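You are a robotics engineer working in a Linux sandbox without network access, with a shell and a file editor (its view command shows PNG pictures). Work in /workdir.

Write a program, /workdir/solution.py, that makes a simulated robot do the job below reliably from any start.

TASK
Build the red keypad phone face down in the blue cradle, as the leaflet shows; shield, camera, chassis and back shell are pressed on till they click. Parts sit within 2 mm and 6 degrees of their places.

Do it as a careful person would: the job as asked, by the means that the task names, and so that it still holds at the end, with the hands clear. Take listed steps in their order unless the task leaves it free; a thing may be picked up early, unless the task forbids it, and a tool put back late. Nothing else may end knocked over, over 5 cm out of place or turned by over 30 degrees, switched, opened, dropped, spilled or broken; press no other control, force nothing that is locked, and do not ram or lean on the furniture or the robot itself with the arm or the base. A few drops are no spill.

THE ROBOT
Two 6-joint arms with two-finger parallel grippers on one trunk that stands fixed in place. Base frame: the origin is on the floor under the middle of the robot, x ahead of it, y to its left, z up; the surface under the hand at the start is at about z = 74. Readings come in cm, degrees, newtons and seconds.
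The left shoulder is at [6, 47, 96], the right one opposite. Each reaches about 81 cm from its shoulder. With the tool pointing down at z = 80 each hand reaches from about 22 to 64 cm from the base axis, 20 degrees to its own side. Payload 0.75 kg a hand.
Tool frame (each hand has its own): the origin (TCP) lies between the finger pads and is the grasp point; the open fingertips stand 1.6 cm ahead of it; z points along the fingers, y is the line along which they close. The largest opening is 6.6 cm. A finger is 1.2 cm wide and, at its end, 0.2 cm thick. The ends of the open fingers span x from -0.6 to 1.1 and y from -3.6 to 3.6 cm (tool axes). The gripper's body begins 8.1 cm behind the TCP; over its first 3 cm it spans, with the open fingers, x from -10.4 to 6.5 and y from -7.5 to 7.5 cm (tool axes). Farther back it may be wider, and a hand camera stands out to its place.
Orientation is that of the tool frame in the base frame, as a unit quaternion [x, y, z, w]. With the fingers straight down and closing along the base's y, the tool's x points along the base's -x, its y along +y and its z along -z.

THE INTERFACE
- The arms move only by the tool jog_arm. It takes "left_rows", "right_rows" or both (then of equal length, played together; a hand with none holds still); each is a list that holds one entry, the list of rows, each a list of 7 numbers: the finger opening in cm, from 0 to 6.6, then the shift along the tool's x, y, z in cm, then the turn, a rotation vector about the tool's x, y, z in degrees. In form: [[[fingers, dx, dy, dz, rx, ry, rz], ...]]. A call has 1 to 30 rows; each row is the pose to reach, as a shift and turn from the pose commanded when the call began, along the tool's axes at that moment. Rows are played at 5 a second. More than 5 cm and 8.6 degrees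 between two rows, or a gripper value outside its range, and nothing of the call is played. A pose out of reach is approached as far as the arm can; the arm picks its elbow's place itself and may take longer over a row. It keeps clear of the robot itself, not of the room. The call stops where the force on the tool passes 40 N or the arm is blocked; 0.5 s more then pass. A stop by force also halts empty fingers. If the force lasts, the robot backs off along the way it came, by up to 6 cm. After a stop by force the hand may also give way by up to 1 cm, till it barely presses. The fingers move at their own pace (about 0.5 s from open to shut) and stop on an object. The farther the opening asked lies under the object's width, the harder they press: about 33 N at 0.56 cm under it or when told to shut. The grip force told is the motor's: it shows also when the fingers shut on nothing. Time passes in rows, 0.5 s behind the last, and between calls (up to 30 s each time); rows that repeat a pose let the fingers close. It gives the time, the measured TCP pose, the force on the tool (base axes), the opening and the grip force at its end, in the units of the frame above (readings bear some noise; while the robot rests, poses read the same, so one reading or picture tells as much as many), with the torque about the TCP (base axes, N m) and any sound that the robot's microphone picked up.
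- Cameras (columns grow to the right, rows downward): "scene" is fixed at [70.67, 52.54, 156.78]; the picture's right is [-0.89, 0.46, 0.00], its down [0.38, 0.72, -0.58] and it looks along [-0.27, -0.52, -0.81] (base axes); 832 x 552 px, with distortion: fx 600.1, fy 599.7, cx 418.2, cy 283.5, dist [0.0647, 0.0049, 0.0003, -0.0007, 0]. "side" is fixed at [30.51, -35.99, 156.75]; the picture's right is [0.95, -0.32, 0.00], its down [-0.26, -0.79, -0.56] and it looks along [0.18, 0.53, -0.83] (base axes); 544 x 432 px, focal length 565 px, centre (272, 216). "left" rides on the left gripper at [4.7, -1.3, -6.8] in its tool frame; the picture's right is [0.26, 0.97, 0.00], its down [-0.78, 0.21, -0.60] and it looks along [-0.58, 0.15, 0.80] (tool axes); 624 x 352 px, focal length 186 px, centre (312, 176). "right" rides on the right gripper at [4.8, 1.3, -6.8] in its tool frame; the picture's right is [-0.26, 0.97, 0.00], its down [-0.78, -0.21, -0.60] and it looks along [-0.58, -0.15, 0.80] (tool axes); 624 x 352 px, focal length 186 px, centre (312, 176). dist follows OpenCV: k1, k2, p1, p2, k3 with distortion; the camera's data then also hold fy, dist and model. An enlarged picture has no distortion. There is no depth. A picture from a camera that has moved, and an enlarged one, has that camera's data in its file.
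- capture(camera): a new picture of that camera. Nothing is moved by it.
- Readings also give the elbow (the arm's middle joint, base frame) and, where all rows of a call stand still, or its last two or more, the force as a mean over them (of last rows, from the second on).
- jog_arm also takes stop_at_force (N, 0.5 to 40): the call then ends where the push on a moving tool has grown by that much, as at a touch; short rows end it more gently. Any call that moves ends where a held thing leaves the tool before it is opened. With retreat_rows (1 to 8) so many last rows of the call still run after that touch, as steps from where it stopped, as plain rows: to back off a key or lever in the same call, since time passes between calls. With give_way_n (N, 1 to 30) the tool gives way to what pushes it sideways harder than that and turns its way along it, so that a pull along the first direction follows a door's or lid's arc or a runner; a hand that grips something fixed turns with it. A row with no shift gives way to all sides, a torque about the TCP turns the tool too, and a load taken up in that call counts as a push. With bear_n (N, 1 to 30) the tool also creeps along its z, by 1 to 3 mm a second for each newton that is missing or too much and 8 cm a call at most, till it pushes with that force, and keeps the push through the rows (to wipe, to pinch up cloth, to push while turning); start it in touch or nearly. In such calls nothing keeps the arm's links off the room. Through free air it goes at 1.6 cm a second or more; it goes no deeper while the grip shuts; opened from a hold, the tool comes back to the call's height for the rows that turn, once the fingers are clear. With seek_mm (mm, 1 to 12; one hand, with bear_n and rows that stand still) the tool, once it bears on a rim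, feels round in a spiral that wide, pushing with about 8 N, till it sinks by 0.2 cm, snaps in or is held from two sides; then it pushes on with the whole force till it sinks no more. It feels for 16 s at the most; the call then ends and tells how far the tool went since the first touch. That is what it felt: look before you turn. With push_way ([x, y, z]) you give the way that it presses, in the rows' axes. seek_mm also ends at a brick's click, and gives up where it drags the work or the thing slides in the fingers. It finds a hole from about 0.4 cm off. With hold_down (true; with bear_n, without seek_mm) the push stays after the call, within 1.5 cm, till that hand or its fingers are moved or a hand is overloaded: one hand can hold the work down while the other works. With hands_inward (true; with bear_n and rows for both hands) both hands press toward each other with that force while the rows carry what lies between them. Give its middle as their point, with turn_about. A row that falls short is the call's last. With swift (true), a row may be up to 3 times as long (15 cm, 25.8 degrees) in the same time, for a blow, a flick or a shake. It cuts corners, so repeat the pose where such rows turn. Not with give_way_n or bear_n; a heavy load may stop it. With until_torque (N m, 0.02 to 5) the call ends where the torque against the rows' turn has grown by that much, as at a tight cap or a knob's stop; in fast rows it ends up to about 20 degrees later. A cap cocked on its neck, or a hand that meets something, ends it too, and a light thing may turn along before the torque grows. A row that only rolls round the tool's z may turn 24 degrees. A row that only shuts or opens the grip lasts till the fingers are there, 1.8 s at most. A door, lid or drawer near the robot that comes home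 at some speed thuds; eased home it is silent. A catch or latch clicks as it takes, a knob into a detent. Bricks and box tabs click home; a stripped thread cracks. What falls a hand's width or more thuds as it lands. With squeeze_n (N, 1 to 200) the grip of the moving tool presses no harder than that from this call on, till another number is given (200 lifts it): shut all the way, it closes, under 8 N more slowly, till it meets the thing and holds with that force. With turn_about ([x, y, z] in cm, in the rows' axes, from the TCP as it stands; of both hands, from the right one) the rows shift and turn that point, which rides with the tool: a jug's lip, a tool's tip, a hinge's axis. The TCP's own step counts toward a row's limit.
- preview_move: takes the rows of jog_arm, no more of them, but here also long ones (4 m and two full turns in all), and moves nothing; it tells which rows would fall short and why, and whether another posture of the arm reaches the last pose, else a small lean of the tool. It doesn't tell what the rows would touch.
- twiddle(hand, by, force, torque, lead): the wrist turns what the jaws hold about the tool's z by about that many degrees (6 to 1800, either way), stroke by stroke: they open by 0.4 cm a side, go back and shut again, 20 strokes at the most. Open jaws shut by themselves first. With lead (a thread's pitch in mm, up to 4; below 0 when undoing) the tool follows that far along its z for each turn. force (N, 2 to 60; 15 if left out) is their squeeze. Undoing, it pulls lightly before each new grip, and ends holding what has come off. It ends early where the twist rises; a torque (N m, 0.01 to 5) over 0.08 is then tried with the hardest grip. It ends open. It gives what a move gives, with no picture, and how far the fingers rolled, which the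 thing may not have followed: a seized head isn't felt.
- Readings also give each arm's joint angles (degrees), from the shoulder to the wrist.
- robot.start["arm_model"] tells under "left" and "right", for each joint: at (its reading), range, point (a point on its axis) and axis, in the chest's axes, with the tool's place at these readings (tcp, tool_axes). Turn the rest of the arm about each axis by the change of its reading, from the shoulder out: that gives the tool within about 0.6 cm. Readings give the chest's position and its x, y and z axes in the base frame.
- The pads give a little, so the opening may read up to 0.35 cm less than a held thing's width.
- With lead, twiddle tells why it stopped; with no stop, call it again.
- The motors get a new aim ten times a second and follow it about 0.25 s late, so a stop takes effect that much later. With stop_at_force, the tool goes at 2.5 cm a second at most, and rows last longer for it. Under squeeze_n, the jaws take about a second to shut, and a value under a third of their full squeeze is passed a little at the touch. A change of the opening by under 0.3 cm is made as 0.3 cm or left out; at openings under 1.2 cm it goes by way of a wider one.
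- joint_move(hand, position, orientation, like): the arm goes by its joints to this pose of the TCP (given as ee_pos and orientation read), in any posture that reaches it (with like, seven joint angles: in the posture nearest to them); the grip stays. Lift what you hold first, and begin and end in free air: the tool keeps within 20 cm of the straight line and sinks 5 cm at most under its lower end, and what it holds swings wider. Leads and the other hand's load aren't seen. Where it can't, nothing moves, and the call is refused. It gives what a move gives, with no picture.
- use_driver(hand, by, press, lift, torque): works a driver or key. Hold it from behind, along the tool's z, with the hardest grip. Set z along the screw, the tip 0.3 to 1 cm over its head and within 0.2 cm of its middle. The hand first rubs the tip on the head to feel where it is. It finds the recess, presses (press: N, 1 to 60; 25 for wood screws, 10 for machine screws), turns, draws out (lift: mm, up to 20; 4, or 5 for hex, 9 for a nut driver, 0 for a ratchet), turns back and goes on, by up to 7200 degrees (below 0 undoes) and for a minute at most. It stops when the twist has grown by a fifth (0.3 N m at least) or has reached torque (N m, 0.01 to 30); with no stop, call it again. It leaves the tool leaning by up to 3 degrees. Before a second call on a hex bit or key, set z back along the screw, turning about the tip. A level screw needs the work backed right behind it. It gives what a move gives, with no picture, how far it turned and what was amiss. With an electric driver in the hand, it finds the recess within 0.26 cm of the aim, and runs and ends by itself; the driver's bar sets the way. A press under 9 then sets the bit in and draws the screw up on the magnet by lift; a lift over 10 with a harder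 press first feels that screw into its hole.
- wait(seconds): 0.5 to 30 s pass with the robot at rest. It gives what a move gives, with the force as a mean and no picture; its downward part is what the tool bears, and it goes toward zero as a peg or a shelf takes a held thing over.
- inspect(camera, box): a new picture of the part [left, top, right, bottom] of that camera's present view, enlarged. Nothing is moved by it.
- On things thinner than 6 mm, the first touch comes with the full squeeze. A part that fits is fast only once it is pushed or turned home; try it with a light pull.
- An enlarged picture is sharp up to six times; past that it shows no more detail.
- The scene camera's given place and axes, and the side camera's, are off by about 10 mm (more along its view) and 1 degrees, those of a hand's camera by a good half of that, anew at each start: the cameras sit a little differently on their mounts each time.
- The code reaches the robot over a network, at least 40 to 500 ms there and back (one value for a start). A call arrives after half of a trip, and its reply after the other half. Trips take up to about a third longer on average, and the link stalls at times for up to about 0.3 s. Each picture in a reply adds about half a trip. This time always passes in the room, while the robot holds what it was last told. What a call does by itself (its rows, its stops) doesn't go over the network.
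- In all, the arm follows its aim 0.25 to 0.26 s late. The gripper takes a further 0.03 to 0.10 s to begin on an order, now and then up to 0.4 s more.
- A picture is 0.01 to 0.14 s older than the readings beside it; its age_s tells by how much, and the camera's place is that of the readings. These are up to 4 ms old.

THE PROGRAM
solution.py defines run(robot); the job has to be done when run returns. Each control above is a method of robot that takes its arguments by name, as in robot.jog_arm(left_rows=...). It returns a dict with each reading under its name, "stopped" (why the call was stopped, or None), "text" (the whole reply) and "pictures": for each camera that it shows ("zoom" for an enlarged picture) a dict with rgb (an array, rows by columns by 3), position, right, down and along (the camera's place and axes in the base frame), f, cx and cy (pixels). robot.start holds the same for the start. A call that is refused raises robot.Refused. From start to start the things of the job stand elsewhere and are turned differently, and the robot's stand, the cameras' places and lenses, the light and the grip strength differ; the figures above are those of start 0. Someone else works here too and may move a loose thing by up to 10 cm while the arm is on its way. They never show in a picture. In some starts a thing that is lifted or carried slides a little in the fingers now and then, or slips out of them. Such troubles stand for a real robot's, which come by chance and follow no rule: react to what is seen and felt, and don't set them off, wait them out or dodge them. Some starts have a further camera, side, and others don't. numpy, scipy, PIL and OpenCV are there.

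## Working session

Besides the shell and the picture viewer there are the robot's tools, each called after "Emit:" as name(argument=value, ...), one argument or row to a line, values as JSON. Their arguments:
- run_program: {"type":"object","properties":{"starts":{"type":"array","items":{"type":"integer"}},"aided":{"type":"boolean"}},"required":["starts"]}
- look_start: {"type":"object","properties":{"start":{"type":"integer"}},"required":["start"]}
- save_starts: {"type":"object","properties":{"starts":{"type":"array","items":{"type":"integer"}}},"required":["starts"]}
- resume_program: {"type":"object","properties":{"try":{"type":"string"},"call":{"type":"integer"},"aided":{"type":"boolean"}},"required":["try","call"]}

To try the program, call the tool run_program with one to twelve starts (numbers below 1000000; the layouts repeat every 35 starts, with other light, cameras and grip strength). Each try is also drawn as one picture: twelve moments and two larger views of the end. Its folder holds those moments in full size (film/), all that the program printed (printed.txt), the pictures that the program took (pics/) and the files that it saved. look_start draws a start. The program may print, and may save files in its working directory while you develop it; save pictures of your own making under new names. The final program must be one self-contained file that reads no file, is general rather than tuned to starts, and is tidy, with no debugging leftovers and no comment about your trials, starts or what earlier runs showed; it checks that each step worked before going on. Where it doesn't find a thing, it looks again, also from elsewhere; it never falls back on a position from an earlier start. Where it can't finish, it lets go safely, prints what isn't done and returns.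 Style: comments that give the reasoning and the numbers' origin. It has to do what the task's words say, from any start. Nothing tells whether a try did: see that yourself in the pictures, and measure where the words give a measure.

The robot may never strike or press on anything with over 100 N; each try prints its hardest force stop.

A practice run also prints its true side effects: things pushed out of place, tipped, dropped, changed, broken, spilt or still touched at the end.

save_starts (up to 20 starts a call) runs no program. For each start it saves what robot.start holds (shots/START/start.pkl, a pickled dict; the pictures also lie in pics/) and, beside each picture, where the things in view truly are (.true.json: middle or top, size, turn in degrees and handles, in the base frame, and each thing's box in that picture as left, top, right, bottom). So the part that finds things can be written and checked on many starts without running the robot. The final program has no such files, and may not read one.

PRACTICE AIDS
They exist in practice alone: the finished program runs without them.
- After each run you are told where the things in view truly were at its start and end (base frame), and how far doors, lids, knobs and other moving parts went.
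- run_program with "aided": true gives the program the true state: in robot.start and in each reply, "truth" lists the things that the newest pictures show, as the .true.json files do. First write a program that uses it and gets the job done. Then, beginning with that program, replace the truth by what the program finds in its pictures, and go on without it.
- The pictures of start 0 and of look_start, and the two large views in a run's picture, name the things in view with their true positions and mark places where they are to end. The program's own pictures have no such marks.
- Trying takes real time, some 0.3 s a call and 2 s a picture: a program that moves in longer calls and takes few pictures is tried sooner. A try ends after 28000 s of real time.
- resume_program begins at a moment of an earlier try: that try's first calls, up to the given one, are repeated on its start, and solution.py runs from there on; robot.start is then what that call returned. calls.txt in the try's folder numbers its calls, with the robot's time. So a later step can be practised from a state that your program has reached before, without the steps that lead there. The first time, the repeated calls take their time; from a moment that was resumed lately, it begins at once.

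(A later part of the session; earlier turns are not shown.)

```bash
cd /workdir; cat src/h_job.py
```

```text
from g_plan import *

# ------------------------------------------------------------------ the job

HOVER = 3.0  # height from which a part or its place is first looked at closely
SQUEEZE = 14  # N; the parts weigh a few grams, and the pads sink in under a hard grip


class Builder:
    def __init__(self, robot):
        self.scene, self.arms = Scene(), [Arm(robot, hand) for hand in ("left", "right")]
        self.active = None  # the arm that is over the bench; the other one is parked
        self.taken_from, self.hold_seen = None, False
        self.fitted = []

    # ---- getting about

    @staticmethod
    def parking(arm):
        """A pose of the base frame, high and near the shoulder, that leaves the bench to the other arm."""
        return pose(place=arm.linkage.shoulder + [19, -5 * arm.side, 6]) @ DOWN

    def travel(self, arm, joints):
        """Go by the joints, lifted just enough to clear everything, so that a part that slips has a short fall."""
        if self.active not in (None, arm):
            self.park()
        self.active = arm
        relief = Relief(self.scene.things(), 1.2)
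        if arm.opening == 0 and not arm.held:
            arm.grip(arm.gap + 0.5)
        # Among the parts there is no room to open the fingers wide.
        if arm.adrift or (not arm.held and relief.depth(arm.tool, finger_points(arm.gap, OPEN)) > -0.3):
            arm.straight(above(arm.tool, 2.5))
        if arm.adrift:
            arm.jump(above(arm.command, 1))
        arm.opening = 0 if arm.held else OPEN
        tools = arm.tool_at(np.linspace(arm.joints, joints, 25))
        points = [BODY_POINTS, finger_points(arm.gap, arm.gap if arm.held else OPEN)[::4]]
        if arm.held:
            points.append(carry(arm.held.grip, arm.held.feet[::3]))
        lift = relief.depth(tools, np.vstack(points)) + 2
        # Rise and sink at 45 degrees at most between neighbouring points.
        lift = np.clip(np.max(lift - length(tools[:, None, :3, 3] - tools[:, :3, 3]), 1), 0, 25)
        up, down = above(tools[0], np.linspace(0, lift[0], 4)), above(tools[-1], np.linspace(lift[-1], 0, 4))
        path = arm.joints_for(np.vstack([up[1:], above(tools, lift), down[1:]]))
        arm.follow(np.clip(path, *(arm.linkage.limits + [1, -1]).T), 1.8 if arm.held else 2.5)

    def park(self):
        arm = self.active
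        if arm and arm.fixes:
            self.travel(arm, arm.linkage.backward(self.parking(arm)))
        elif arm:
            arm.jump(self.parking(arm))
        self.active = None

    @staticmethod
    def insist(step, *arguments):
        """Do a step, afresh if the robot has cut a move short."""
        for _ in range(3):
            with suppress(Stopped):
                return step(*arguments)
        raise Trouble("the arm keeps meeting something")

    # ---- finding things

    def find_bench(self, arm):
        """Calibrate an arm's camera, and find the bench from high above with it."""
        self.park()
        self.active, arm.base = arm, shift(48, 4, 74)  # the middle of the stretch of table that both arms reach
        for x, y, way in ((33, 12, 0), (36, 18, -15), (30, 6, 15), (38, 8, 0), (33, 22, -25)):
            arm.jump(shift(x, y * arm.side, 103) @ leaning(180 + way * arm.side, -36))
            if arm.mount is arm.read_mount and calibrate_mount(arm) < 0.7:
                arm.mount = arm.read_mount
            elif self.scene.look(arm):
                return
        raise Trouble(f"the {arm.hand} camera does not find the cradle")

    def view(self, point, distance=17, whim=0.0):
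        """Look at a point of the scene with whichever arm suits; gives the arm and its pictures, if any."""
        planner = Planner(self.scene, None)
        offers = [(*planner.viewpoint(arm, point, distance, whim), arm) for arm in self.arms if arm.fixes]
        cost, tool, arm = min(offers, key=lambda offer: offer[0] + 2 * (offer[2] is not self.active))
        if not np.isfinite(cost):
            return arm, None
        self.travel(arm, arm.joints_for(tool))
        return arm, self.scene.look(arm)

    def sight(self, part, point, distance, whim):
        arm, pictures = self.view(point, distance, whim)
        return bool(pictures) and self.scene.find(arm, part, pictures[0])

    def hunt(self, part, everywhere=True):
        """Find a part: first where it was last, then all over the bench, and once more from other sides."""
        last = part.centre() * [1, 1, 0] + MAT * UP
        stations = lattice([-15, -5, 6], np.arange(-24, 25, 12), [MAT])
        stations = stations[np.argsort(length(stations - last))]
        views = [(last, 17, 0), (last, 14, 3)]
        views += everywhere * [(point, distance, whim) for distance, whim in ((17, 0), (15, 3)) for point in (*stations, last)]
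        for point, distance, whim in views:
            # What shows poorly, or far from the middle of the view, must show again in a view of its own.
            if self.sight(part, point, distance, whim) and (
                    self.scene.shares[part] > 0.6 and length((part.centre() - point)[:2]) < 4 - 2 * part.covers
                    or self.sight(part, part.centre(), 15, 1)):
                return
        if everywhere:
            raise Trouble(f"the {part.name} is nowhere to be seen")

    def survey(self):
        """Find every part. Large ones come first, so that they aren't mistaken for small ones of their colour."""
        parts = sorted(self.scene.parts, key=lambda part: -part.size[0] * part.size[1])
        for arm in self.arms:
            self.insist(arm.jump, self.parking(arm))
        for arm in self.arms[::-1]:
            self.insist(self.find_bench, arm)
            for part in parts:
                if not part.known and part.pose[1, 3] * arm.side > 0:
                    self.insist(self.hunt, part, False)
        for part in parts:
            if not part.known:
                self.insist(self.hunt, part)

    def check(self, arm, part, across=None):
        """A close look at a part; if it isn't quite where it should be, search around there. False if it isn't seen."""
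        part.known = True
        pictures = self.scene.look(arm, part.centre(), across or 2.2 + 0.6 * part.size[1])
        if pictures and self.scene.shares.get(part, 0) < 0.75:
            self.scene.refind(arm, part, pictures)
        if pictures and part is not arm.held:
            self.scene.review(arm, part, pictures)
        # With the right pose 0.6 to 0.85 of a part's edges are found, with a wrong one seldom more than a third.
        seen = bool(pictures) and self.scene.shares.get(part, 1) > 0.45
        part.known = seen or part is arm.held
        return seen

    # ---- fine moves

    @staticmethod
    def line_up(arm, tool, within):
        """Come down to 1.3 cm over a pose, again if need be, till the tool is turned as wanted within so many degrees."""
        for attempt in range(4):
            if attempt:
                arm.straight(above(tool, 2.5))
            arm.straight(above(tool, 1.3))
            if length(difference(tool, arm.tool)[3:]) < within:
                return

    @staticmethod
    def sink(arm, tool, heights, within):
        """Go down over a pose by fine moves. At the last height, go on till the fingertips are within so many cm.
        False if they stay much farther off."""
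        goals = carry(tool, TIP) + np.outer([*heights, *heights[-1:] * 6], UP)
        for number, goal in enumerate(goals):
            miss = (carry(arm.tool, TIP) - goal) / (within * np.array([1, 1, 1.5 + 0.3 * heights[-1] / within]))
            if number >= len(heights) and length(miss) < 1 + 0.15 * (number - len(heights)):
                return True
            arm.edge(TIP, goal)
        return length(carry(arm.tool, TIP) - goals[-1]) < 3 * within

    @staticmethod
    def land(arm, tool, within):
        """Go down the last bit to a pose at which the held part touches. False if it has caught on something."""
        for height in (0.1, -0.02, -0.02, -0.04):
            arm.edge(TIP, carry(tool, TIP) + height * UP, touching=True)
            miss = carry(arm.tool, TIP) - carry(tool, TIP)
            if miss[2] < 0.06 and length(miss[:2]) < within:
                return True
        # The lowest wall of a pocket is 1.3 mm high.
        return miss[2] < (0.12 if length(miss[:2]) > within else 0.18)

    # ---- handling

    def pick(self, arm, part, grasp):
        """Take a part and lift it, unless it isn't where the grasp was planned for or the fingers close on it badly."""
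        planned, width, square = part.pose, float(grip_width(part, grasp)), is_square(part, grasp)
        self.travel(arm, arm.joints_for(above(part.pose @ grasp, HOVER)))
        for stage in range(2):
            if not self.check(arm, part) or length(carry(part.pose, part.hull) - carry(planned, part.hull)).max() > 0.25 + 0.02 * width:
                return
            if stage == 0:
                planner, tool = Planner(self.scene, part), part.pose @ grasp
                spare = next((s for s in (1.1, 0.8, 0.55) if planner.overlap(planner.roomy, tool[None], [width], s) < 0), SPARE)
                arm.opening = min(width + spare, OPEN)
                self.line_up(arm, tool, 1.0)
        tool = part.pose @ grasp
        if not self.sink(arm, tool, (0.6, 0.2, 0), 0.05):
            return
        arm.grip(0, 1.2, squeeze_n=SQUEEZE)
        # Under this squeeze the opening reads 0.03 to 0.15 cm less than the part's width.
        if not (width - 0.35 if square else 0.12) < arm.gap < width + 0.08 or (carry(arm.tool, TIP) - carry(tool, TIP))[2] < -0.17:
            return
        # The fingers centre the part between them and turn it square to their tips.
        grip = inverse(arm.tool) @ part.pose
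        skew = square * np.degrees((grip[:3, :3] @ grasp[:3, 1])[0])
        grip = nudged(grip, [0, -carry(grip, part.body.middle)[1], 0, 0, 0, skew], TIP)
        self.taken_from, lifted = arm.tool @ grip, above(arm.tool, 1.5)
        part.known = False
        arm.straight(lifted)
        # A hand that has stayed down has hold of something fixed as well.
        if arm.gap > 0.1 and arm.tool[2, 3] > lifted[2, 3] - 1.0:
            arm.held, part.grip = part, grip
            part.spread = self.scene.LOOSE / (4 if square else 1)
            self.in_hand(arm)

    def in_hand(self, arm, across=None):
        """Look at the held part, which updates its pose in the fingers. False if it isn't seen there."""
        arm.riders(arm.tool)
        self.hold_seen = self.check(arm, arm.held, across)
        return self.hold_seen

    def put(self, arm, place, precise):
        """Lower the held part to a pose and let it go; place gives the pose, which follows the latest look.
        If the part slips so that the move must be planned anew, it stays in the hand."""
        part, planned, seen = arm.held, arm.held.grip, self.hold_seen
        self.travel(arm, arm.joints_for(above(place() @ inverse(part.grip), HOVER)))
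        for stage in range(5):
            if not self.in_hand(arm, 3 + 0.6 * part.size[1]) and seen:
                return
            slip = difference(part.grip, planned)
            if length(slip[:3]) > 0.3 or length(slip[3:]) > 6:
                return
            planner, tool = Planner(self.scene, part), place() @ inverse(part.grip)
            tool = above(tool, np.clip(planner.overlap(planner.tight, tool[None], [arm.gap])[0], 0, 0.3))
            if stage == 0:
                self.line_up(arm, tool, 0.6 if precise and not part.small else 1.2)
            elif stage == 1 and precise:
                self.sink(arm, tool, (0.9, 0.65), 0.1)
            else:
                # What is left of the tool's turn can't be mended now, so aim the part's middle rather than the fingertips.
                turned = arm.tool[:3, :3]
                tool = pose(turned, carry(tool @ part.grip, part.middle) - turned @ carry(part.grip, part.middle))
                self.sink(arm, tool, (0.45, 0.28) if precise else (0.6, 0.25), 0.035 if precise else 0.2)
                if self.land(arm, tool, 0.1 if precise else 0.5) or not precise or stage == 4:
                    break
                arm.straight(above(tool, 0.9), 0.5)
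        width = grip_width(part, inverse(part.grip))
        spare = next((s for s in (0.8, 0.55) if planner.overlap(planner.tight, tool[None], [width], s) < 0.02), SPARE)
        arm.release()
        arm.grip(max(width + spare, arm.gap + SPARE + 0.1))
        arm.straight(above(arm.tool, 2.0), 0.5)
        arm.grip(min(width + 2.5, OPEN))
        # A part that isn't plainly in its place is sought afresh, from another side.
        part.spread = self.scene.LOOSE
        part.known = precise and self.check(arm, part) and self.seated(part, 0.22 if part.clicks else 0.11)

    def deliver(self, arm, bearable):
        """Put the held part in its place or, if this hold won't do for that, where it can be taken afresh."""
        part = arm.held
        planner, grasp = Planner(self.scene, part), inverse(part.grip)[None]
        (cost,), (offer,) = planner.seating(arm, grasp, 0.3)
        if self.hold_seen and cost < bearable:
            return self.put(arm, lambda: part.goal() @ offer, True)
        spot = planner.detour(self.arms, [(arm, grasp, np.zeros(1))])[3]
        return self.put(arm, lambda: self.taken_from if spot is None else spot, False)

    def press(self, part):
        """Press on the middle of a part with the shut fingertips: till it clicks, or lightly to settle it."""
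        top = part.high * UP
        point = carry(part.pose, top)
        arm, tool, edge = Planner(self.scene, part).push(self.arms, point)
        self.travel(arm, arm.joints_for(above(tool, HOVER)))
        if not self.check(arm, part) or not self.seated(part, 0.3):
            return
        arm.opening = 0
        tool = pose(place=carry(part.pose, top) - point) @ tool
        self.line_up(arm, tool, 2)
        part.known = False
        if self.sink(arm, tool, (0.6, 0.25), 0.07):
            arm.edge(TIP, carry(tool, TIP), touching=True)
            arm.bear_down(edge, (12, 20, 27, 33) if part.clicks else (5,))
        arm.straight(above(arm.tool, 3))
        arm.grip(OPEN)
        part.spread = self.scene.LOOSE
        self.check(arm, part)

    # ---- fitting

    @staticmethod
    def seated(part, within):
        """Whether a part lies no farther from its place than this, sideways, and about as level and low as that allows.
        The pockets leave 0.5 mm all round, and a part that has caught on a wall lies at least twice as far to one side."""
        off = difference(part.pose, part.twin(part.goal(), part.pose))
        radius = part.size[:2].max() / 2
        aside = length(off[:2]) + 0.7 * radius * abs(np.radians(off[5]))
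        rise = 0.045 if within < 0.2 else 0.14
        return bool(aside < within and length(off[3:5]) < 1 + np.degrees(rise / radius) and abs(off[2]) < 2.2 * rise + 0.15 / radius)

    def snaps(self):
        return sum(arm.snaps for arm in self.arms)

    def fit(self, part):
        """Bring one part into its place. Each round goes on from what is known of the part by then."""
        tried, presses, snaps = [], 0, self.snaps()
        for _ in range(70):
            # The more holds have failed, the more awkward a direct way to the place may be.
            bearable = 9 + 3 * len(tried)
            with suppress(Stopped):
                if self.active and self.active.held:
                    self.deliver(self.active, bearable)
                elif part.clicks and self.snaps() > snaps:
                    part.pose, part.known, part.spread = part.twin(part.goal(), part.pose), True, self.scene.LYING / 4
                    return
                elif not part.known:
                    self.hunt(part)
                elif not part.clicks and self.seated(part, 0.16 if presses else 0.11):
                    return
                elif self.seated(part, 0.3) and presses < 1 + part.clicks:
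                    presses += 1
                    self.press(part)
                else:
                    arm, grasp = Planner(self.scene, part).first_hold(self.arms, tried, bearable)
                    tried, presses = tried + [part.pose @ grasp], 0
                    self.pick(arm, part, grasp)
        raise Trouble(f"the {part.name} does not go into its place")

    def confirm(self, parts):
        """Make sure that loose parts are still in their places, before they get covered."""
        arm = self.view(2 * UP, 15)[0]
        for part in parts:
            part.known = self.check(arm, part) and self.seated(part, 0.16)

    def build(self):
        self.survey()
        loose = []
        for part in self.scene.parts:
            if part.covers and loose:
                self.insist(self.confirm, loose)
                for earlier in [earlier for earlier in loose if not earlier.known]:
                    self.fit(earlier)
                loose = []
            self.fit(part)
            self.fitted.append(part)
            loose += [part] * (not part.clicks)

    def finish(self):
        """Put back a part that is still held, and take the hand away."""
        while self.active and self.active.held:
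            self.put(self.active, lambda: self.taken_from, False)
        self.park()


def run(robot):
    builder = Builder(robot)
    try:
        builder.build()
    except Trouble as trouble:
        missing = ", ".join(part.name for part in builder.scene.parts if part not in builder.fitted)
        print(f"Stopped, as {trouble}. Not fitted: {missing}.")
    with suppress(Trouble):
        builder.insist(builder.finish)
```

```bash
cd /workdir; cat src/d_arm.py
```

```text
from a_geometry import *
from c_vision import *

# --------------------------------------------------------------------- arm

MOVING = [0, 1, 3, 4, 5, 6]  # the third of the seven joints is locked
# Friction: a joint stands still while its command minus its angle lies in a band, and creeps toward the band's
# middle meanwhile. Middle and half width in degrees, creep time in seconds; from logs of small moves in free air.
BAND_MIDDLE = np.array([0.0, -1.36, -0.24, 0.0, -0.05, 0.08])
BAND_HALF = np.array([0.21, 1.12, 0.45, 0.12, 0.2, 0.26])
CREEP_TIME = np.array([9.0, 36.0, 8.0, 40.0, 11.0, 15.0])
STIFFNESS = np.array([1.5, 5.5, 3.3, 0.25, 1.3, 0.25])  # N m a degree, from pressing on the table
OPEN = 6.6
TIP = np.array([0.3, 0.0, 1.6])  # between the fingertips, in the tool's frame


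class Linkage:
    """Kinematics of one arm in the base frame: waist, shoulder, elbow and a three-axis wrist."""

    def __init__(self, start, hand):
        model = start["arm_model"][hand]
        points = np.array(model["point"])
        self.shoulder = points[1] + start["chest position"]
        upper = points[3] - points[1]
        self.upper, self.fore, self.hand = length(upper), length(points[5] - points[3]), length(model["tcp"] - points[5])
        # The upper arm is cranked: it leans forward by this much at a reading of zero.
        forward = np.cross(model["axis"][1], UP)
        self.crank = np.degrees(np.arctan2(upper @ forward, upper[2])) - model["at"][1]
        mirror = np.sign(model["axis"][0][2])
        self.signs = np.array([mirror, 1, 1, mirror, 1, mirror])
        self.limits = np.array(model["range"])[MOVING]

    def forward(self, joints):
        a = np.moveaxis(joints * self.signs, -1, 0)
        return (pose(place=self.shoulder) @ spin(2, a[0]) @ spin(1, a[1] + self.crank) @ shift(0, 0, self.upper)
                @ spin(1, a[2] - self.crank) @ shift(0, 0, self.fore)
                @ spin(2, a[3]) @ spin(1, a[4]) @ shift(0, 0, self.hand) @ spin(2, a[5]))

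    def backward(self, T):
        """Joint angles with the elbow up and the wrist bent down; a pose out of reach gives a straight arm."""
        wrist = T[..., :3, 3] - self.hand * T[..., :3, 2] - self.shoulder
        waist = np.degrees(np.arctan2(wrist[..., 1], wrist[..., 0]))
        bend = np.arccos(np.clip((length(wrist) ** 2 - self.upper ** 2 - self.fore ** 2) / (2 * self.upper * self.fore), -1, 1))
        lean = angle(wrist, UP) - np.degrees(np.arctan2(self.fore * np.sin(bend), self.upper + self.fore * np.cos(bend)))
        bend = np.degrees(bend)
        M = inverse(spin(2, waist) @ spin(1, lean + bend)) @ T
        wrist_angles = np.degrees([np.arctan2(M[..., 1, 2], M[..., 0, 2]), np.arccos(np.clip(M[..., 2, 2], -1, 1)),
                                   np.arctan2(M[..., 2, 1], -M[..., 2, 0])])
        return np.stack([waist, lean - self.crank, bend + self.crank, *wrist_angles], -1) * self.signs

    def room(self, joints):
        """Degrees left before a joint's limit, a nearly straight elbow or a nearly straight wrist."""
        to_limit = np.minimum(joints - self.limits[:, 0], self.limits[:, 1] - joints).min(-1)
        return np.minimum(to_limit, np.minimum((joints[..., 2] - self.crank - 18) / 2, joints[..., 4] - 15))


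class Arm:
    """One arm: where its tool truly is in the scene, learnt from its camera, and how to bring it somewhere."""

    # Errors to be learnt: the scene's pose in the base frame, joint zeros, sag of the joints under their load,
    # and a fixed error of the tool's frame. Their usual sizes come from fits to many views.
    DOUBT = np.r_[10, 10, 1, 0.7, 0.7, 8, np.full(6, 3.0), np.full(3, 0.7), np.full(3, 0.1), np.full(3, 0.4)]
    UNEXPLAINED = np.r_[np.full(3, 0.03), np.full(3, 0.08)]

    def __init__(self, robot, hand):
        self.robot, self.hand, self.linkage = robot, hand, Linkage(robot.start, hand)
        self.side = np.sign(self.linkage.shoulder[1])
        self.snaps, self.held = 0, None
        self.read(robot.start)
        self.command, self.opening = self.linkage.forward(self.joints), OPEN
        self.read_mount = inverse(self.command) @ Picture(robot.start["pictures"][hand]).read_pose
        self.mount, self.cast = self.read_mount, np.zeros(3)
        self.band_offset, self.adrift = np.zeros(6), False
        self.base, self.errors, self.error_spread = np.eye(4), np.zeros(len(self.DOUBT)), spread(self.DOUBT)
        self.fixes, self.leftover = [], np.zeros(6)
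        self.fingers = [Thing("finger", finger(side)) for side in SIDES]

    # ---- where the tool is

    def read(self, reply):
        tool = pose(Rotation.from_quat(reply[self.hand + "_orientation"]).as_matrix(), reply[self.hand + "_ee_pos"])
        self.joints, self.gap = self.linkage.backward(tool), reply[self.hand + "_finger_gap"]

    def _sagged(self, joints, errors):
        """True joint angles: the zeros are off, and shoulder, elbow and wrist yield with their level lever."""
        linkage, true = self.linkage, joints + errors[..., 6:12]
        upper = np.sin(np.radians(joints[..., 1] + linkage.crank))
        fore = np.sin(np.radians(joints[..., 1] + joints[..., 2]))
        hand = np.sin(np.radians(joints[..., 1] + joints[..., 2] + joints[..., 4] * np.cos(np.radians(joints[..., 3]))))
        true[..., [1, 2, 4]] += errors[..., 12:15] * vector(upper + fore + 0.3 * hand, fore + 0.3 * hand, hand)
        return true

    def _ends(self, errors):
        return inverse(nudged(self.base, errors[..., :6])), nudged(np.eye(4), errors[..., 15:])

    def _model(self, joints, errors):
        before, after = self._ends(errors)
        return before @ self.linkage.forward(self._sagged(joints, errors)) @ after

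    def _sensitivity(self, joints):
        """The modelled tool poses and their derivatives by the errors."""
        tools = self._model(joints[..., None, :], self.errors + 1e-3 * np.eye(len(self.errors) + 1, len(self.errors), -1))
        return tools[..., 0, :, :], np.swapaxes(difference(tools[..., 1:, :, :], tools[..., :1, :, :]), -1, -2) / 1e-3

    def _nearness(self, joints):
        """What the model left unexplained at the last fix still holds close to that posture."""
        return np.exp(-length(joints - self.fixes[-1][0]) / 25) if self.fixes else np.zeros(np.shape(joints)[:-1])

    def tool_at(self, joints):
        return nudged(self._model(joints, self.errors), self._nearness(joints)[..., None] * self.leftover)

    def joints_for(self, tools):
        before, after = self._ends(self.errors)
        true = self.linkage.backward(inverse(before) @ tools @ inverse(after))
        true = self.linkage.backward(
            inverse(before) @ nudged(tools, -self._nearness(true - self.errors[6:12])[..., None] * self.leftover) @ inverse(after))
        joints = true
        for _ in range(3):
            joints = joints + true - self._sagged(joints, self.errors)
        return joints

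    def room(self, tools):
        """Degrees that the joints have to spare at these tool poses; negative where they are out of reach."""
        joints = self.joints_for(tools)
        true_bend = self._sagged(joints, self.errors)[..., 2] - self.linkage.crank
        return np.minimum(self.linkage.room(joints), (true_bend - 18) / 2)

    @property
    def tool(self):
        return self.tool_at(self.joints)

    def tool_spread(self):
        slopes = self._sensitivity(self.joints)[1]
        return slopes @ self.error_spread @ slopes.T + spread(self.UNEXPLAINED * (2.5 - self._nearness(self.joints)))

    def learn(self, tool):
        """Note where the tool was seen to be, and fit the errors to all such fixes."""
        # Fixes from nearly the same posture share their error, so the newest stands for them all.
        self.fixes = [fix for fix in self.fixes if length(fix[0] - self.joints) > 6] + [(self.joints, tool)]
        joints, seen = map(np.array, zip(*self.fixes))
        for _ in range(3):
            tools, slopes = self._sensitivity(joints)
            misses = difference(seen, tools) / self.UNEXPLAINED
            weights = 1 / np.sqrt(1 + np.mean(misses ** 2, 1) / 100)[:, None]
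            rows = (slopes * (weights / self.UNEXPLAINED)[..., None]).reshape(-1, len(self.errors))
            self.error_spread = np.linalg.inv(rows.T @ rows + spread(1 / self.DOUBT))
            self.errors = self.errors + self.error_spread @ (rows.T @ (misses * weights).ravel() - self.errors / self.DOUBT ** 2)
        self.leftover = difference(tool, self._model(self.joints, self.errors))

    # ---- pictures

    def picture(self, point=None, across=None):
        """A new picture: the whole view, or an enlargement that is so many cm high at a point of the tool's frame."""
        if point is None:
            shot = self.robot.capture(camera=self.hand)["pictures"][self.hand]
        else:
            whole = Picture(self.robot.start["pictures"][self.hand])
            seen = carry(inverse(self.mount), point)
            half = whole.size / 2 * np.clip(across * whole.f / seen[2] / whole.size[1], 1 / 6, 1)
            middle = np.clip(whole.pixels(seen), half, whole.size - half)
            box = np.rint(np.r_[middle - half, middle + half]).astype(int).tolist()
            shot = self.robot.inspect(camera=self.hand, box=box)["pictures"]["zoom"]
        picture = Picture(shot, point is None)
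        picture.joints = self.joints = self.linkage.backward(picture.read_pose @ inverse(self.read_mount))
        return picture

    def riders(self, tool):
        """The fingers and what they hold, posed for this pose of the tool."""
        for thing, side in zip(self.fingers, SIDES):
            thing.pose = tool @ shift(0, side * self.gap / 2, 0)
        if self.held:
            self.held.pose = tool @ self.held.grip
        return self.fingers + [self.held] * bool(self.held)

    # ---- moving

    def release(self):
        """Note that the held part has left the fingers."""
        self.riders(self.tool)
        self.held.grip, self.held.known, self.held = None, False, None

    def heed(self, reply):
        """Take in the reply to a move. Raises Stopped if the robot has cut the move short."""
        self.read(reply)
        self.snaps += "snap" in reply["text"].partition("heard:")[2]
        if reply["stopped"] or "out of reach" in reply["text"]:
            # The robot now commands about the pose that it had got to; only a move by the joints makes it certain.
            self.command, self.adrift = self.linkage.forward(self.joints + self.band(self.joints)[0]), True
        if self.held and (self.gap < 0.1 or "left the tool" in reply["text"]):
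            self.release()
            raise Stopped
        if reply["stopped"]:
            raise Stopped

    def jog(self, commands, **options):
        """Play poses of the base frame as rows, with more between them where a step would be too long."""
        while len(commands):
            batch = [self.command]
            while len(commands) and len(batch) <= 30:
                step = difference(commands[0], batch[-1])
                pieces = int(max(length(step[:3]) / 4.5, length(step[3:]) / 8)) + 1
                batch.append(nudged(batch[-1], step / pieces))
                commands = commands[1:] if pieces == 1 else commands
            rows = difference(inverse(self.command) @ np.array(batch[1:]), np.eye(4))
            self.command = batch[-1]
            self.heed(self.robot.jog_arm(**{self.hand + "_rows": [[[self.opening, *row] for row in rows.tolist()]]}, **options))

    def jump(self, tool):
        """A move by the joints, in free air, to a pose of the base frame."""
        with suppress(self.robot.Refused):
            reply = self.robot.joint_move(hand=self.hand, position=tool[:3, 3].tolist(),
                                          orientation=Rotation.from_matrix(tool[:3, :3]).as_quat().tolist(),
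                                          like=np.insert(self.linkage.backward(tool), 2, 0).tolist())
            self.command, self.band_offset, self.adrift = tool, np.zeros(6), False
            self.heed(reply)

    def grip(self, opening, seconds=0.5, **options):
        """Work the fingers. While a row stands still the wrist wanders by some 0.3 degrees, 1 mm at the tips,
        so the row is a tiny move and the fingers get their time in a rest."""
        self.opening = float(np.clip(opening, 0, OPEN))
        self.jog(shift(0, 0, [0.04]) @ self.command, **options)
        self.heed(self.robot.wait(seconds=seconds))

    def band(self, joints):
        """Middles and half widths of the friction bands. The shoulder's sinks and widens as the arm reaches out."""
        lever = np.sin(np.radians(joints[..., 1] + self.linkage.crank)) + np.sin(np.radians(joints[..., 1] + joints[..., 2]))
        load = (lever - 1.6)[..., None] * np.eye(6)[1]
        return BAND_MIDDLE + self.band_offset - 0.9 * load, BAND_HALF + 0.5 * load

    def _note_bands(self, before):
        """A joint that has just moved stands at an edge of its band, which tells where the band now lies. One reading
        counts little, as the robot plays each pose with a random error of a few tenths of a degree."""
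        lag, moved = self.linkage.backward(self.command) - self.joints, self.joints - before
        middle, half = self.band(self.joints)
        # In the half second before the reading, the joint has crept a little way into the band.
        surprise = (np.abs(moved) > 0.15) * (lag - np.sign(moved) * half * np.exp(-0.5 / CREEP_TIME) - middle)
        self.band_offset = np.clip(0.96 * self.band_offset + 0.2 * np.clip(surprise, -1, 1), -0.8, 0.8)

    def follow(self, path, pace):
        """Go through joint angles, at pace cm a row. Each command leads by the band, so all joints set off together."""
        path = np.vstack([self.joints, path])
        steps = np.abs(difference(self.linkage.forward(path[1:]), self.linkage.forward(path[:-1])))
        cost = np.r_[0, np.cumsum(np.maximum(length(steps[:, :3]) / pace, length(steps[:, 3:]) / 6) + 1e-6)]
        # The first rows take up the bands, and the last ones slow down.
        marks = np.r_[0, 0, np.arange(0.4, cost[-1] - 0.5), max(cost[-1] - 0.25, cost[-1] * 0.7), cost[-1]]
        rows = np.array([np.interp(marks, cost, joint) for joint in path.T]).T
        ways = np.diff(rows[1:], axis=0)
        leads = np.clip(ways[np.clip(np.arange(len(rows)) - 2, 0, None)] / 0.03, -1, 1)
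        middles, halves = self.band(rows)
        commands = rows + middles + leads * halves
        commands[0] = (commands[1] + self.linkage.backward(self.command)) / 2
        self.jog(self.linkage.forward(commands))
        self._note_bands(rows[max(len(rows) - 3, 0)])

    def straight(self, tool, pace=0.8):
        """A straight move of the tool to a pose of the scene."""
        start = self.tool
        self.follow(self.joints_for(nudged(start, np.outer(np.linspace(0.1, 1, 10), difference(tool, start)))), pace)

    def edge(self, point, goal, touching=False):
        """A fine move that brings a point of the tool's frame to a goal. The command is only shifted, since the robot
        plays turns with an error of about 0.3 degrees; the shift allows for the joints that will stick."""
        before, commanded = self.joints, self.linkage.backward(self.command)
        probes = 0.01 * np.eye(6)
        tools = self.tool_at(np.vstack([before, before + probes]))
        here = carry(tools, point)
        point_slopes, turn_slopes = (here[1:] - here[0]) / 0.01, difference(tools[1:], tools[0])[:, 3:] / 0.01
        command_slopes = (self.linkage.backward(nudged(self.command, probes[:3])) - commanded) / 0.01
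        # The bands are known only roughly: prefer a shift that does well for several guesses of them.
        middle, half = self.band(before)
        middles = middle + half * 0.15 * np.vstack([np.eye(6), -np.eye(6)])[:, None]

        def merit(shifts):
            free = commanded + shifts @ command_slopes - middles - before
            moved = free - np.clip(free, -half, half) * np.exp(-0.8 / CREEP_TIME)
            miss = (here[0] + moved @ point_slopes - goal) * [1, 1, 0.6]
            return -np.mean(length(miss) ** 2 + (0.04 * length(moved @ turn_slopes)) ** 2, 0) - (0.01 * length(shifts)) ** 2

        way = self.base[:3, :3] @ (goal - here[0])
        step = max((climb(merit, way, spread([size] * 3), 9) for size in (0.1, 0.3, 1.0)), key=lambda found: found[1])[0]
        pieces = int(length(step) / 0.25) + 1
        self.jog(nudged(self.command, np.outer(np.arange(1, pieces + 1) / pieces, np.r_[step, 0, 0, 0])))
        if not touching:
            self._note_bands(before)

    def bear_down(self, point, forces):
        """Press with a point of the tool's frame that rests on something, harder and harder till a snap is heard.
        Each joint's command leads by its own share of the load: a command that is merely lowered would also
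        push sideways, with some two thirds of the force."""
        heights = carry(self.linkage.forward(self.joints + 0.01 * np.eye(7, 6, -1)), point)[:, 2]
        per_newton = np.degrees(heights[0] - heights[1:]) / STIFFNESS
        rest, snaps, last = self.linkage.backward(self.command), self.snaps, 0
        for force in forces:
            ramp = np.r_[np.linspace(last, force, 6)[1:], force, force]
            self.jog(self.linkage.forward(rest + np.outer(ramp, per_newton)))
            last = force
            if self.snaps > snaps:
                break
        self.jog(self.linkage.forward(rest + np.outer(np.linspace(last, 0, 5)[1:], per_newton)))
```

```bash
cd /workdir; cat src/f_scene.py
```

```text
from e_space import *

# ---------------------------------------------------------------- the scene


def misfit(seen, expected, slack):
    """How badly seen tones fit the expected ones, up to 4 (a different thing). Shade can darken anything."""
    off = seen - expected
    bright = off[..., 0] / np.where(off[..., 0] < 0, slack + 0.15, 0.7 * slack)
    # Glare and the camera's tone curve change the strength of a tint more than its hue.
    power = expected[..., 1] ** 2 + expected[..., 2] ** 2
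    paler = (off[..., 1] * expected[..., 1] + off[..., 2] * expected[..., 2]) ** 2 / (power + 1.2)
    return np.minimum(0.5 * bright ** 2 + 0.5 * (off[..., 1] ** 2 + off[..., 2] ** 2 - paler) / 0.13 ** 2, 4)


def weigh(offsets, matches, expected, deviation):
    """Blend the candidates of each edge near its expected offset: the offset, and how sure it is."""
    weights = matches * np.exp(-0.5 * ((offsets - expected[:, None]) / np.reshape(deviation, (-1, 1))) ** 2)
    total = weights.sum(1)
    return (weights * offsets).sum(1) / np.maximum(total, 1e-9), total / (total + 0.15)


def track(views, T, doubt, reaches):
    """Fit a pose that carries the camera to the edges of things that stay put, seeking them within fewer pixels each
    round. views(T) lists the Edges to be expected. Gives the share of them found, the pose and its covariance."""
    start, prior = T, np.linalg.inv(doubt)
    for reach in reaches:
        batches = [(-edges.leverage(T[:3, 3]), *edges.search(reach), edges.weight) for edges in views(T)]
        slopes, offsets, matches, trust = map(np.concatenate, zip(*batches))
        # Where several edges compete, a point would only hold the fit back.
        clear = trust * (matches[:, 0] / (matches.sum(1) + 1e-9)) ** 2
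        step = np.zeros(6)
        for width in np.geomspace(0.7 * reach, max(0.9, reach / 5), 8):
            targets, sure = weigh(offsets, matches, slopes @ step, width)
            weighted = slopes.T * (sure * clear / (3 * width ** 2))
            covariance = np.linalg.inv(prior + weighted @ slopes)
            step = covariance @ (weighted @ targets - prior @ difference(T, start))
        T = nudged(T, step)
    return np.sum(sure * trust) / (trust.sum() + 20), T, covariance


def on_bench(points):
    return (points[..., 0] > -24) & (points[..., 0] < 15.5) & (np.abs(points[..., 1]) < 31.5)


class Backdrop:
    """What a picture should show of the known things, set against what it does show."""

    STEP = 4

    def __init__(self, picture, camera, things, cast):
        self.picture, self.camera = picture, camera
        shape = picture.size[::-1] // self.STEP
        rays = picture.rays(lattice(*map(np.arange, shape))[:, ::-1] * self.STEP + (self.STEP - 1) / 2)
        hits = Hits(things, camera, rays)
        downward = np.maximum(-rays @ camera[2, :3], 1e-3)
        depth = np.minimum(hits.depth, camera[2, 3] / downward)
        self.points, self.expected = carry(camera, rays * depth[:, None]), hits.tones
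        # The fingers are bulkier than their model toward their roots.
        fingers = (hits.paint == PAINT_NAMES.index("finger")).reshape(shape).astype(np.uint8)
        roots = cv2.dilate(fingers * (depth.reshape(shape) < 5), np.ones((11, 11), np.uint8))
        self.open = (fingers | roots).ravel() == 0
        self.usable = self.open & on_bench(self.points)
        coarse = tones(cv2.resize(picture.soft, shape[::-1], interpolation=cv2.INTER_AREA)).reshape(-1, 3)
        # Exposure and colour cast are the common offset of all tones. An enlargement shows too little to tell it.
        self.cast = np.median((coarse - hits.tones)[self.usable], 0) if picture.whole and self.usable.any() else cast
        self.seen = tones(picture.soft) - np.float32(self.cast)
        expected, slack, self.depth, self.valid, self.on_part = (
            np.repeat(np.repeat(layer.reshape(*shape, *layer.shape[1:]), self.STEP, 0), self.STEP, 1).astype(np.float32)
            for layer in (hits.tones, PAINT_SLACK[hits.paint], np.where(self.open, depth, 0), self.usable, hits.thing > 0))
        # The model's edges may lie a few pixels off, so the best of the nearby tones counts.
        moves = [(0, 0), (0, 3), (0, -3), (3, 0), (-3, 0)]
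        self.strange = np.min([misfit(self.seen, np.roll(expected, m, (0, 1)), np.roll(slack, m, (0, 1))) for m in moves], 0)
        # Parts bear print and small fittings that their models leave out, so a mismatch on them says less.
        self.layers = np.dstack([self.seen, self.strange * (1 - 0.45 * self.on_part)])

    def _lookup(self, image, pixels):
        pixels = pixels.astype(np.float32)
        return cv2.remap(image, pixels[..., 0], pixels[..., 1], cv2.INTER_LINEAR)

    def spots(self, part):
        """Places where something of the part's colours and size lies that the model doesn't explain, best first."""
        shares = np.bincount(part.paints, part.areas * (1 + 2 * (part.normals[:, 2] > 0.9)))
        paints = np.flatnonzero(shares > 0.05 * shares.sum())
        fits = np.min([misfit(self.seen, PAINT_TONES[k], PAINT_SLACK[k]) for k in paints], 0)
        gain = np.maximum(self.strange - fits, 0) * self.valid * (1 - 0.7 * self.on_part)
        across = np.sqrt(part.size[0] * part.size[1]) * self.picture.f / np.percentile(self.depth[self.valid > 0], 30)
        response = cv2.GaussianBlur(gain, (0, 0), 0.35 * across) - cv2.GaussianBlur(gain, (0, 0), 0.9 * across)
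        peaks = (response == cv2.dilate(response, np.ones((int(across) + 1,) * 2, np.uint8))) & (response > 0.1) & (self.valid > 0)
        rows, columns = np.nonzero(peaks)
        points = carry(self.camera, self.picture.rays(np.c_[columns, rows]) * self.depth[rows, columns, None])
        return points[np.argsort(-response[rows, columns] / (1 + length(points - part.centre()) / 25))]

    def support(self, part, poses):
        """For poses of a part: how much better the picture is explained with it there, per area of the part."""
        views = inverse(self.camera) @ poses
        points = carry(views, part.points)
        normals = part.normals @ np.swapaxes(views[..., :3, :3], -1, -2)
        pixels = self.picture.pixels(points)
        found = self._lookup(self.layers, pixels)
        shown = self._lookup(self.depth, pixels) > points[..., 2] - 0.4
        expected = shaded(np.broadcast_to(part.paints, shown.shape), poses[..., 2, :3] @ part.normals.T)
        gain = found[..., 3] - misfit(found[..., :3], expected, PAINT_SLACK[part.paints])
        # The share of the picture that each point stands for, scaled to the distance of the first pose.
        areas = part.areas * np.maximum(-np.sum(normals * points, -1), 0) * points[0, :, 2].mean() ** 2 / np.maximum(points[..., 2], 5) ** 3
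        return np.sum(gain * areas * shown, -1) / part.area

    def resting(self, part, spot, relief):
        """The likeliest ways for the part to lie near a spot, as (support, pose, whether it lies flat on a face)."""
        def judge(poses, flat):
            poses, margin, ledge = relief.rest(part, poses, 0.03 if flat else 0.1)
            # A part stays only where its middle is over the points that it touches, and leans only on a ledge.
            unlikely = 2 * np.clip(-0.1 - margin, 0, 0.5) + 0.7 * ((ledge < 0.1) & (not flat))
            return self.support(part, np.vstack([anchor[None], poses]))[1:] - unlikely, poses

        reach, centred = 0.12 * part.size[0] + 0.08, shift(*-part.middle)
        middle = spot + unit(self.camera[:3, 3] - spot) * part.size[2]
        anchor, count = pose(place=middle) @ centred, 400
        leaning = spin(0, DICE.uniform(10, 70, 2 * count) * min(1, 3 / part.size[0])) @ spin(2, DICE.uniform(0, 360, 2 * count))
        kinds = [(np.eye(4), True, 0), (spin(0, 180), True, 0.25 if part.small else 0.6), (leaning, False, 0.15)]
        if part.small:
            kinds.append((spin(0, 90) @ spin(2, 90 * DICE.integers(4, size=count)), True, 0.15))
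        found = []
        for attitude, flat, oddness in kinds:
            draws = max(count, np.size(attitude) // 16)
            seeds = pose(place=middle + DICE.normal(0, reach, (draws, 3))) @ spin(2, DICE.uniform(0, 360, draws)) @ attitude @ centred
            if not flat and not part.small:
                # A large part leans only a little, and so looks much like one of the flat poses found so far.
                steps = DICE.normal(0, 1, (2, count, 6)) * [0.4, 0.4, 0, 10, 10, 6]
                seeds = np.vstack([nudged(entry[1], some, carry(entry[1], part.middle)) for entry, some in zip(found, steps)])
            values, seeds = judge(seeds, flat)
            for _ in range(2):
                seed = seeds[values.argmax()]
                doubt = spread(reach / 2, reach / 2, 0, [0 if flat else min(10, 25 / part.size[0])] * 2, 10)
                about = carry(seed, part.middle)
                step, value = climb(lambda steps: judge(nudged(seed, steps, about), flat)[0], np.zeros(6), doubt, 6, 120)
                found.append((value - oddness, judge(nudged(seed, step[None], about), flat)[1][0], flat))
                values[length(difference(seeds, seed)[:, 3:]) < 60] = -9
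        return sorted(found, key=lambda entry: -entry[0])


class Scene:
    """Where the parts are, kept up to date from the hand cameras."""

    # Between two looks a part near the hand may have been nudged; this also lets the nearest view outweigh older ones.
    DRIFT = spread(0.03, 0.03, 0.005, 0.1, 0.1, 0.4)
    LYING = spread(0.1, 0.1, 0.015, 0.3, 0.3, 3)
    LOOSE = spread(0.1, 0.1, 0.1, 5, 5, 5)

    def __init__(self):
        self.bench, self.parts = kit()
        self.shares, self.evidence, self.agreement = {}, {}, 0

    def things(self, *but):
        return [self.bench] + [part for part in self.parts if part.known and part.grip is None and part not in but]

    def snapshot(self):
        return self.shares, self.evidence, [(part.pose, part.grip, part.spread) for part in self.parts]

    def restore(self, snapshot):
        self.shares, self.evidence, states = snapshot
        for part, state in zip(self.parts, states):
            part.pose, part.grip, part.spread = state

    def backdrop(self, arm, picture, tool, *but):
        riders = [thing for thing in arm.riders(tool) if thing not in but]
        backdrop = Backdrop(picture, tool @ arm.mount, self.things(*but) + riders, arm.cast)
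        arm.cast = backdrop.cast
        return backdrop

    def align(self, arm, picture, doubt, tries):
        """The tool's rough pose and its covariance, from the best of fits that start within the doubt about it."""
        things, reach = self.things(), np.sqrt(np.diag(doubt)[:3].max()) * picture.f / 8

        def views(tool):
            return [Edges(picture, tool @ arm.mount, things + arm.riders(tool), range(len(things)))]

        starts = DICE.multivariate_normal(np.zeros(6), 0.6 * doubt, tries) * (np.arange(tries) > 0)[:, None]
        reaches = [pixels for pixels in (30, 22, 15, 10, 6, 3) if pixels < 4 * reach + 7]
        _, tool, covariance = max((track(views, start, doubt, reaches) for start in nudged(arm.tool, starts)), key=lambda fit: fit[0])
        return tool, 4 * covariance

    def fit(self, arm, pictures, tool, doubt):
        """Fit the tool's pose and the parts' poses to the edges in pictures from one place; the first is a whole view.
        Notes for each thing in view what share of its edges was found, and returns the tool's pose."""
        things = self.things() + arm.riders(tool)
        used = [k for k, thing in enumerate(things) if thing not in arm.fingers]
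        free = [thing for thing in things if isinstance(thing, Part)]
        column = {thing: slice(7 * k + 6, 7 * k + 12) for k, thing in enumerate(free)}
        covariance = np.zeros((7 * len(free) + 6,) * 2)
        covariance[:6, :6] = doubt
        for part in free:
            near = length(part.centre() - tool[:3, 3]) < 6 + part.size[0] / 2
            covariance[column[part], column[part]] = part.spread + self.DRIFT * (1 if near else 0.05)
            # Blur and shade change a part's seeming size by some 0.2 mm, which must not be taken for distance.
            covariance[column[part].stop, column[part].stop] = (0.025 / part.size[:2].mean()) ** 2
        prior, gone = np.linalg.inv(covariance), np.zeros(len(covariance))
        # The arm creeps a little between the pictures.
        creeps = [inverse(arm.tool) @ arm.tool_at(picture.joints) for picture in pictures]
        for count in (1, len(pictures), len(pictures)):
            batches = []
            for picture, creep in zip(pictures[:count], creeps):
                arm.riders(tool @ creep)
                edges = Edges(picture, tool @ creep @ arm.mount, things, used)
                slopes = np.zeros((len(edges.thing), len(prior)))
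                slopes[:, :6] = -edges.leverage(tool[:3, 3])
                for part in free:
                    own = edges.thing == things.index(part)
                    slopes[own, column[part]] = edges.leverage(part.pose[:3, 3])[own]
                    slopes[own, column[part].stop] = np.sum(edges.gain[own] * (edges.world[own] - part.centre()), 1)
                    slopes[own, :6] *= part is not arm.held
                deviation = np.clip(np.sqrt(np.sum(slopes @ covariance * slopes, 1)), 1.2, 9)
                offsets, matches = edges.search(int(2.5 * deviation.max(initial=1)))
                batches.append((slopes, offsets, matches, deviation, edges.weight, edges.thing))
            slopes, offsets, matches, deviation, trust, owner = map(np.concatenate, zip(*batches))
            step = np.zeros(len(prior))
            for narrowing in np.linspace(1, 0, 6):
                width = deviation ** narrowing
                targets, sure = weigh(offsets, matches, slopes @ step, width)
                # Neighbouring points share their errors, so each counts as a third.
                weighted = slopes.T * (sure * trust / (3 * width ** 2))
                covariance = np.linalg.inv(prior + weighted @ slopes)
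                step = covariance @ (weighted @ targets - prior @ gone)
            gone += step
            gone[12::7] = 0
            arm.riders(tool)
            for part in free:
                part.pose = nudged(part.pose, step[column[part]])
            if arm.held:
                arm.held.grip = inverse(tool) @ arm.held.pose
            tool = nudged(tool, step[:6])
            posterior, covariance = covariance, 4 * covariance
        arm.riders(tool)
        for part in free:
            part.spread = posterior[column[part], column[part]]
        totals, hits = (np.bincount(owner, weights, len(things)) for weights in (trust, trust * sure))
        self.shares = {thing: hit / total for thing, hit, total in zip(things, hits, totals) if total > 8}
        self.evidence = dict(zip(things, hits - 0.7 * (totals - hits)))
        still = [thing is not arm.held for thing in things]
        self.agreement = hits @ still / (totals @ still + 10)
        return tool

    def look(self, arm, point=None, across=None):
        """Take the whole view and, if wanted, an enlargement at a point of the scene; update the arm and the parts."""
        pictures = [arm.picture()]
        if point is not None:
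            pictures.append(arm.picture(carry(inverse(arm.tool), point), across))
        before, doubt = self.snapshot(), arm.tool_spread()
        # A right fit finds 0.5 to 0.9 of the expected edges. One at the low end stands only after a wider search.
        for wider, tries, enough in ((0, 1 + int(5 * np.sqrt(doubt[0, 0])), 0.55), (1, 20, 0.45)):
            tool = self.fit(arm, pictures, *self.align(arm, pictures[0], doubt + wider * spread(np.ones(3), np.full(3, 2)), tries))
            if self.agreement > enough:
                arm.learn(tool)
                return pictures
            self.restore(before)
        return None

    def refind(self, arm, part, pictures):
        """Search close by for a part that has settled, or slid in the fingers, farther than its edges can be followed.
        The result stands only if clearly more of the part's edges are found with it."""
        tool, before, share, evidence = arm.tool, self.snapshot(), self.shares.get(part, 0), self.evidence[part]
        backdrop, about = self.backdrop(arm, pictures[-1], tool, part), part.centre()
        doubt = np.r_[np.full(3, 0.2), np.full(3, min(12, 25 / part.size[0]))]
        if part is arm.held:
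            about, doubt = carry(tool, TIP), np.array([0.25, 0.02, 0.25, 1, 12, 1])
        axes = np.kron(np.eye(2), tool[:3, :3] if part is arm.held else np.eye(3))

        def merit(steps):
            poses = np.vstack([part.pose[None], nudged(part.pose, steps @ axes.T, about)])
            return backdrop.support(part, poses)[1:] - 0.03 * length(steps / doubt) ** 2

        part.pose = nudged(part.pose, axes @ climb(merit, np.zeros(6), spread(doubt), 9)[0], about)
        if part is arm.held:
            part.grip = inverse(tool) @ part.pose
        part.spread = self.LOOSE / 2
        self.fit(arm, pictures, tool, arm.tool_spread())
        if self.shares.get(part, 0) < share + 0.08 or self.evidence[part] < evidence:
            self.restore(before)

    def settle(self, arm, part, pictures):
        """Try whether a part near its place lies level at the height of that place. The dark gaps round a small part
        can make it seem larger, and so nearer and askew; the plain reading stands unless the pictures speak against it."""
        before, share, goal = self.snapshot(), self.shares.get(part, 0), part.goal()
        eye, seen = carry(inverse(goal) @ arm.tool, arm.mount[:3, 3]), inverse(goal) @ part.pose
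        top = carry(seen, part.high * UP)
        top = eye + (top - eye) * (part.high[2] - eye[2]) / (top[2] - eye[2])
        part.pose, part.spread = goal @ shift(top[0], top[1], 0) @ spin(2, heading(seen)), self.LYING
        self.fit(arm, pictures, arm.tool, arm.tool_spread())
        if self.shares.get(part, 0) < max(share - 0.08, 0.45):
            self.restore(before)

    def orient(self, arm, part, pictures, like):
        """Once a part's outline is placed, its small marks tell its ends and its faces apart. If they don't,
        it is taken to be turned as in another pose, or else upright."""
        turns = spin(2, [0, 90, 180, 270])
        turns = np.vstack([turns, spin(0, 180) @ turns]) if part.small else turns
        ways = part.pose @ pose(place=part.middle) @ turns @ pose(place=-part.middle)
        merits = self.backdrop(arm, pictures[-1], arm.tool, part).support(part, ways)
        best = np.argmax(merits + 0.025 * np.sum(ways[:, :3, :3] * like[:3, :3], (1, 2)) + 0.03 * ways[:, 2, 2])
        part.pose = part.twin(ways[best], like)
        if best:
            part.spread = part.spread + self.LYING
            self.fit(arm, pictures, arm.tool, arm.tool_spread())

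    def review(self, arm, part, pictures, like=None):
        """Weigh the readings of a lying part that its edges alone leave open."""
        self.orient(arm, part, pictures, part.pose if like is None else like)
        if length(part.pose[:3, 3] - part.goal()[:3, 3]) < 0.6 and tilt(part.pose) < 30:
            self.settle(arm, part, pictures)

    def find(self, arm, part, whole):
        """Search a whole view for a part that is not where it was thought to be, and check each candidate closely."""
        before, part.known = part.pose, False
        relief = Relief(self.things(), -0.05)
        for spot in self.backdrop(arm, whole, arm.tool_at(whole.joints)).spots(part)[:3]:
            close = arm.picture(carry(inverse(arm.tool), spot), 2 + 1.3 * part.size[0])
            backdrop = self.backdrop(arm, close, arm.tool)
            value, found, flat = backdrop.resting(part, spot, relief)[0]
            if value > 0.3 and not part.small:
                # The spot may have been anywhere on a large part.
                again = backdrop.resting(part, carry(found, part.middle), relief)[0]
                value, found, flat = max((value, found, flat), again, key=lambda entry: entry[0])
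            if value > 0.8:
                part.pose, part.known = found, True
                for _ in range(2):
                    part.spread = self.LYING if flat else self.LOOSE
                    self.fit(arm, [whole, close], arm.tool, arm.tool_spread())
                self.review(arm, part, [whole, close], before)
                if self.shares.get(part, 0) > 0.5:
                    return True
                part.pose, part.known = before, False
        return False


def calibrate_mount(arm):
    """Find how the camera sits on the gripper, from pictures of the fingers at three openings."""
    shots = []
    for opening in (1.5, 4.0, OPEN):
        arm.grip(opening, 1)
        shots += [(arm.gap, picture) for picture in (arm.picture(), arm.picture(TIP, 2 + opening / 2))]
    stated, doubt = arm.read_mount, spread(np.full(3, 0.7), np.full(3, 0.5))

    def views(some):
        def edges(mount):
            for arm.gap, picture in some:
                yield Edges(picture, mount, arm.riders(np.eye(4)), [0, 1], 4)
        return edges

    # The camera is off most along its view, so the fit starts from several places on that line.
    rough = max((track(views(shots[::2]), stated @ shift(0, 0, along), doubt, (24, 10, 4)) for along in (0, -0.8, 0.8, -1.8, 1.8)),
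                key=lambda fit: fit[0])[1]
    share, arm.mount, _ = track(views(shots), rough, doubt, (8, 3))
    return share
```

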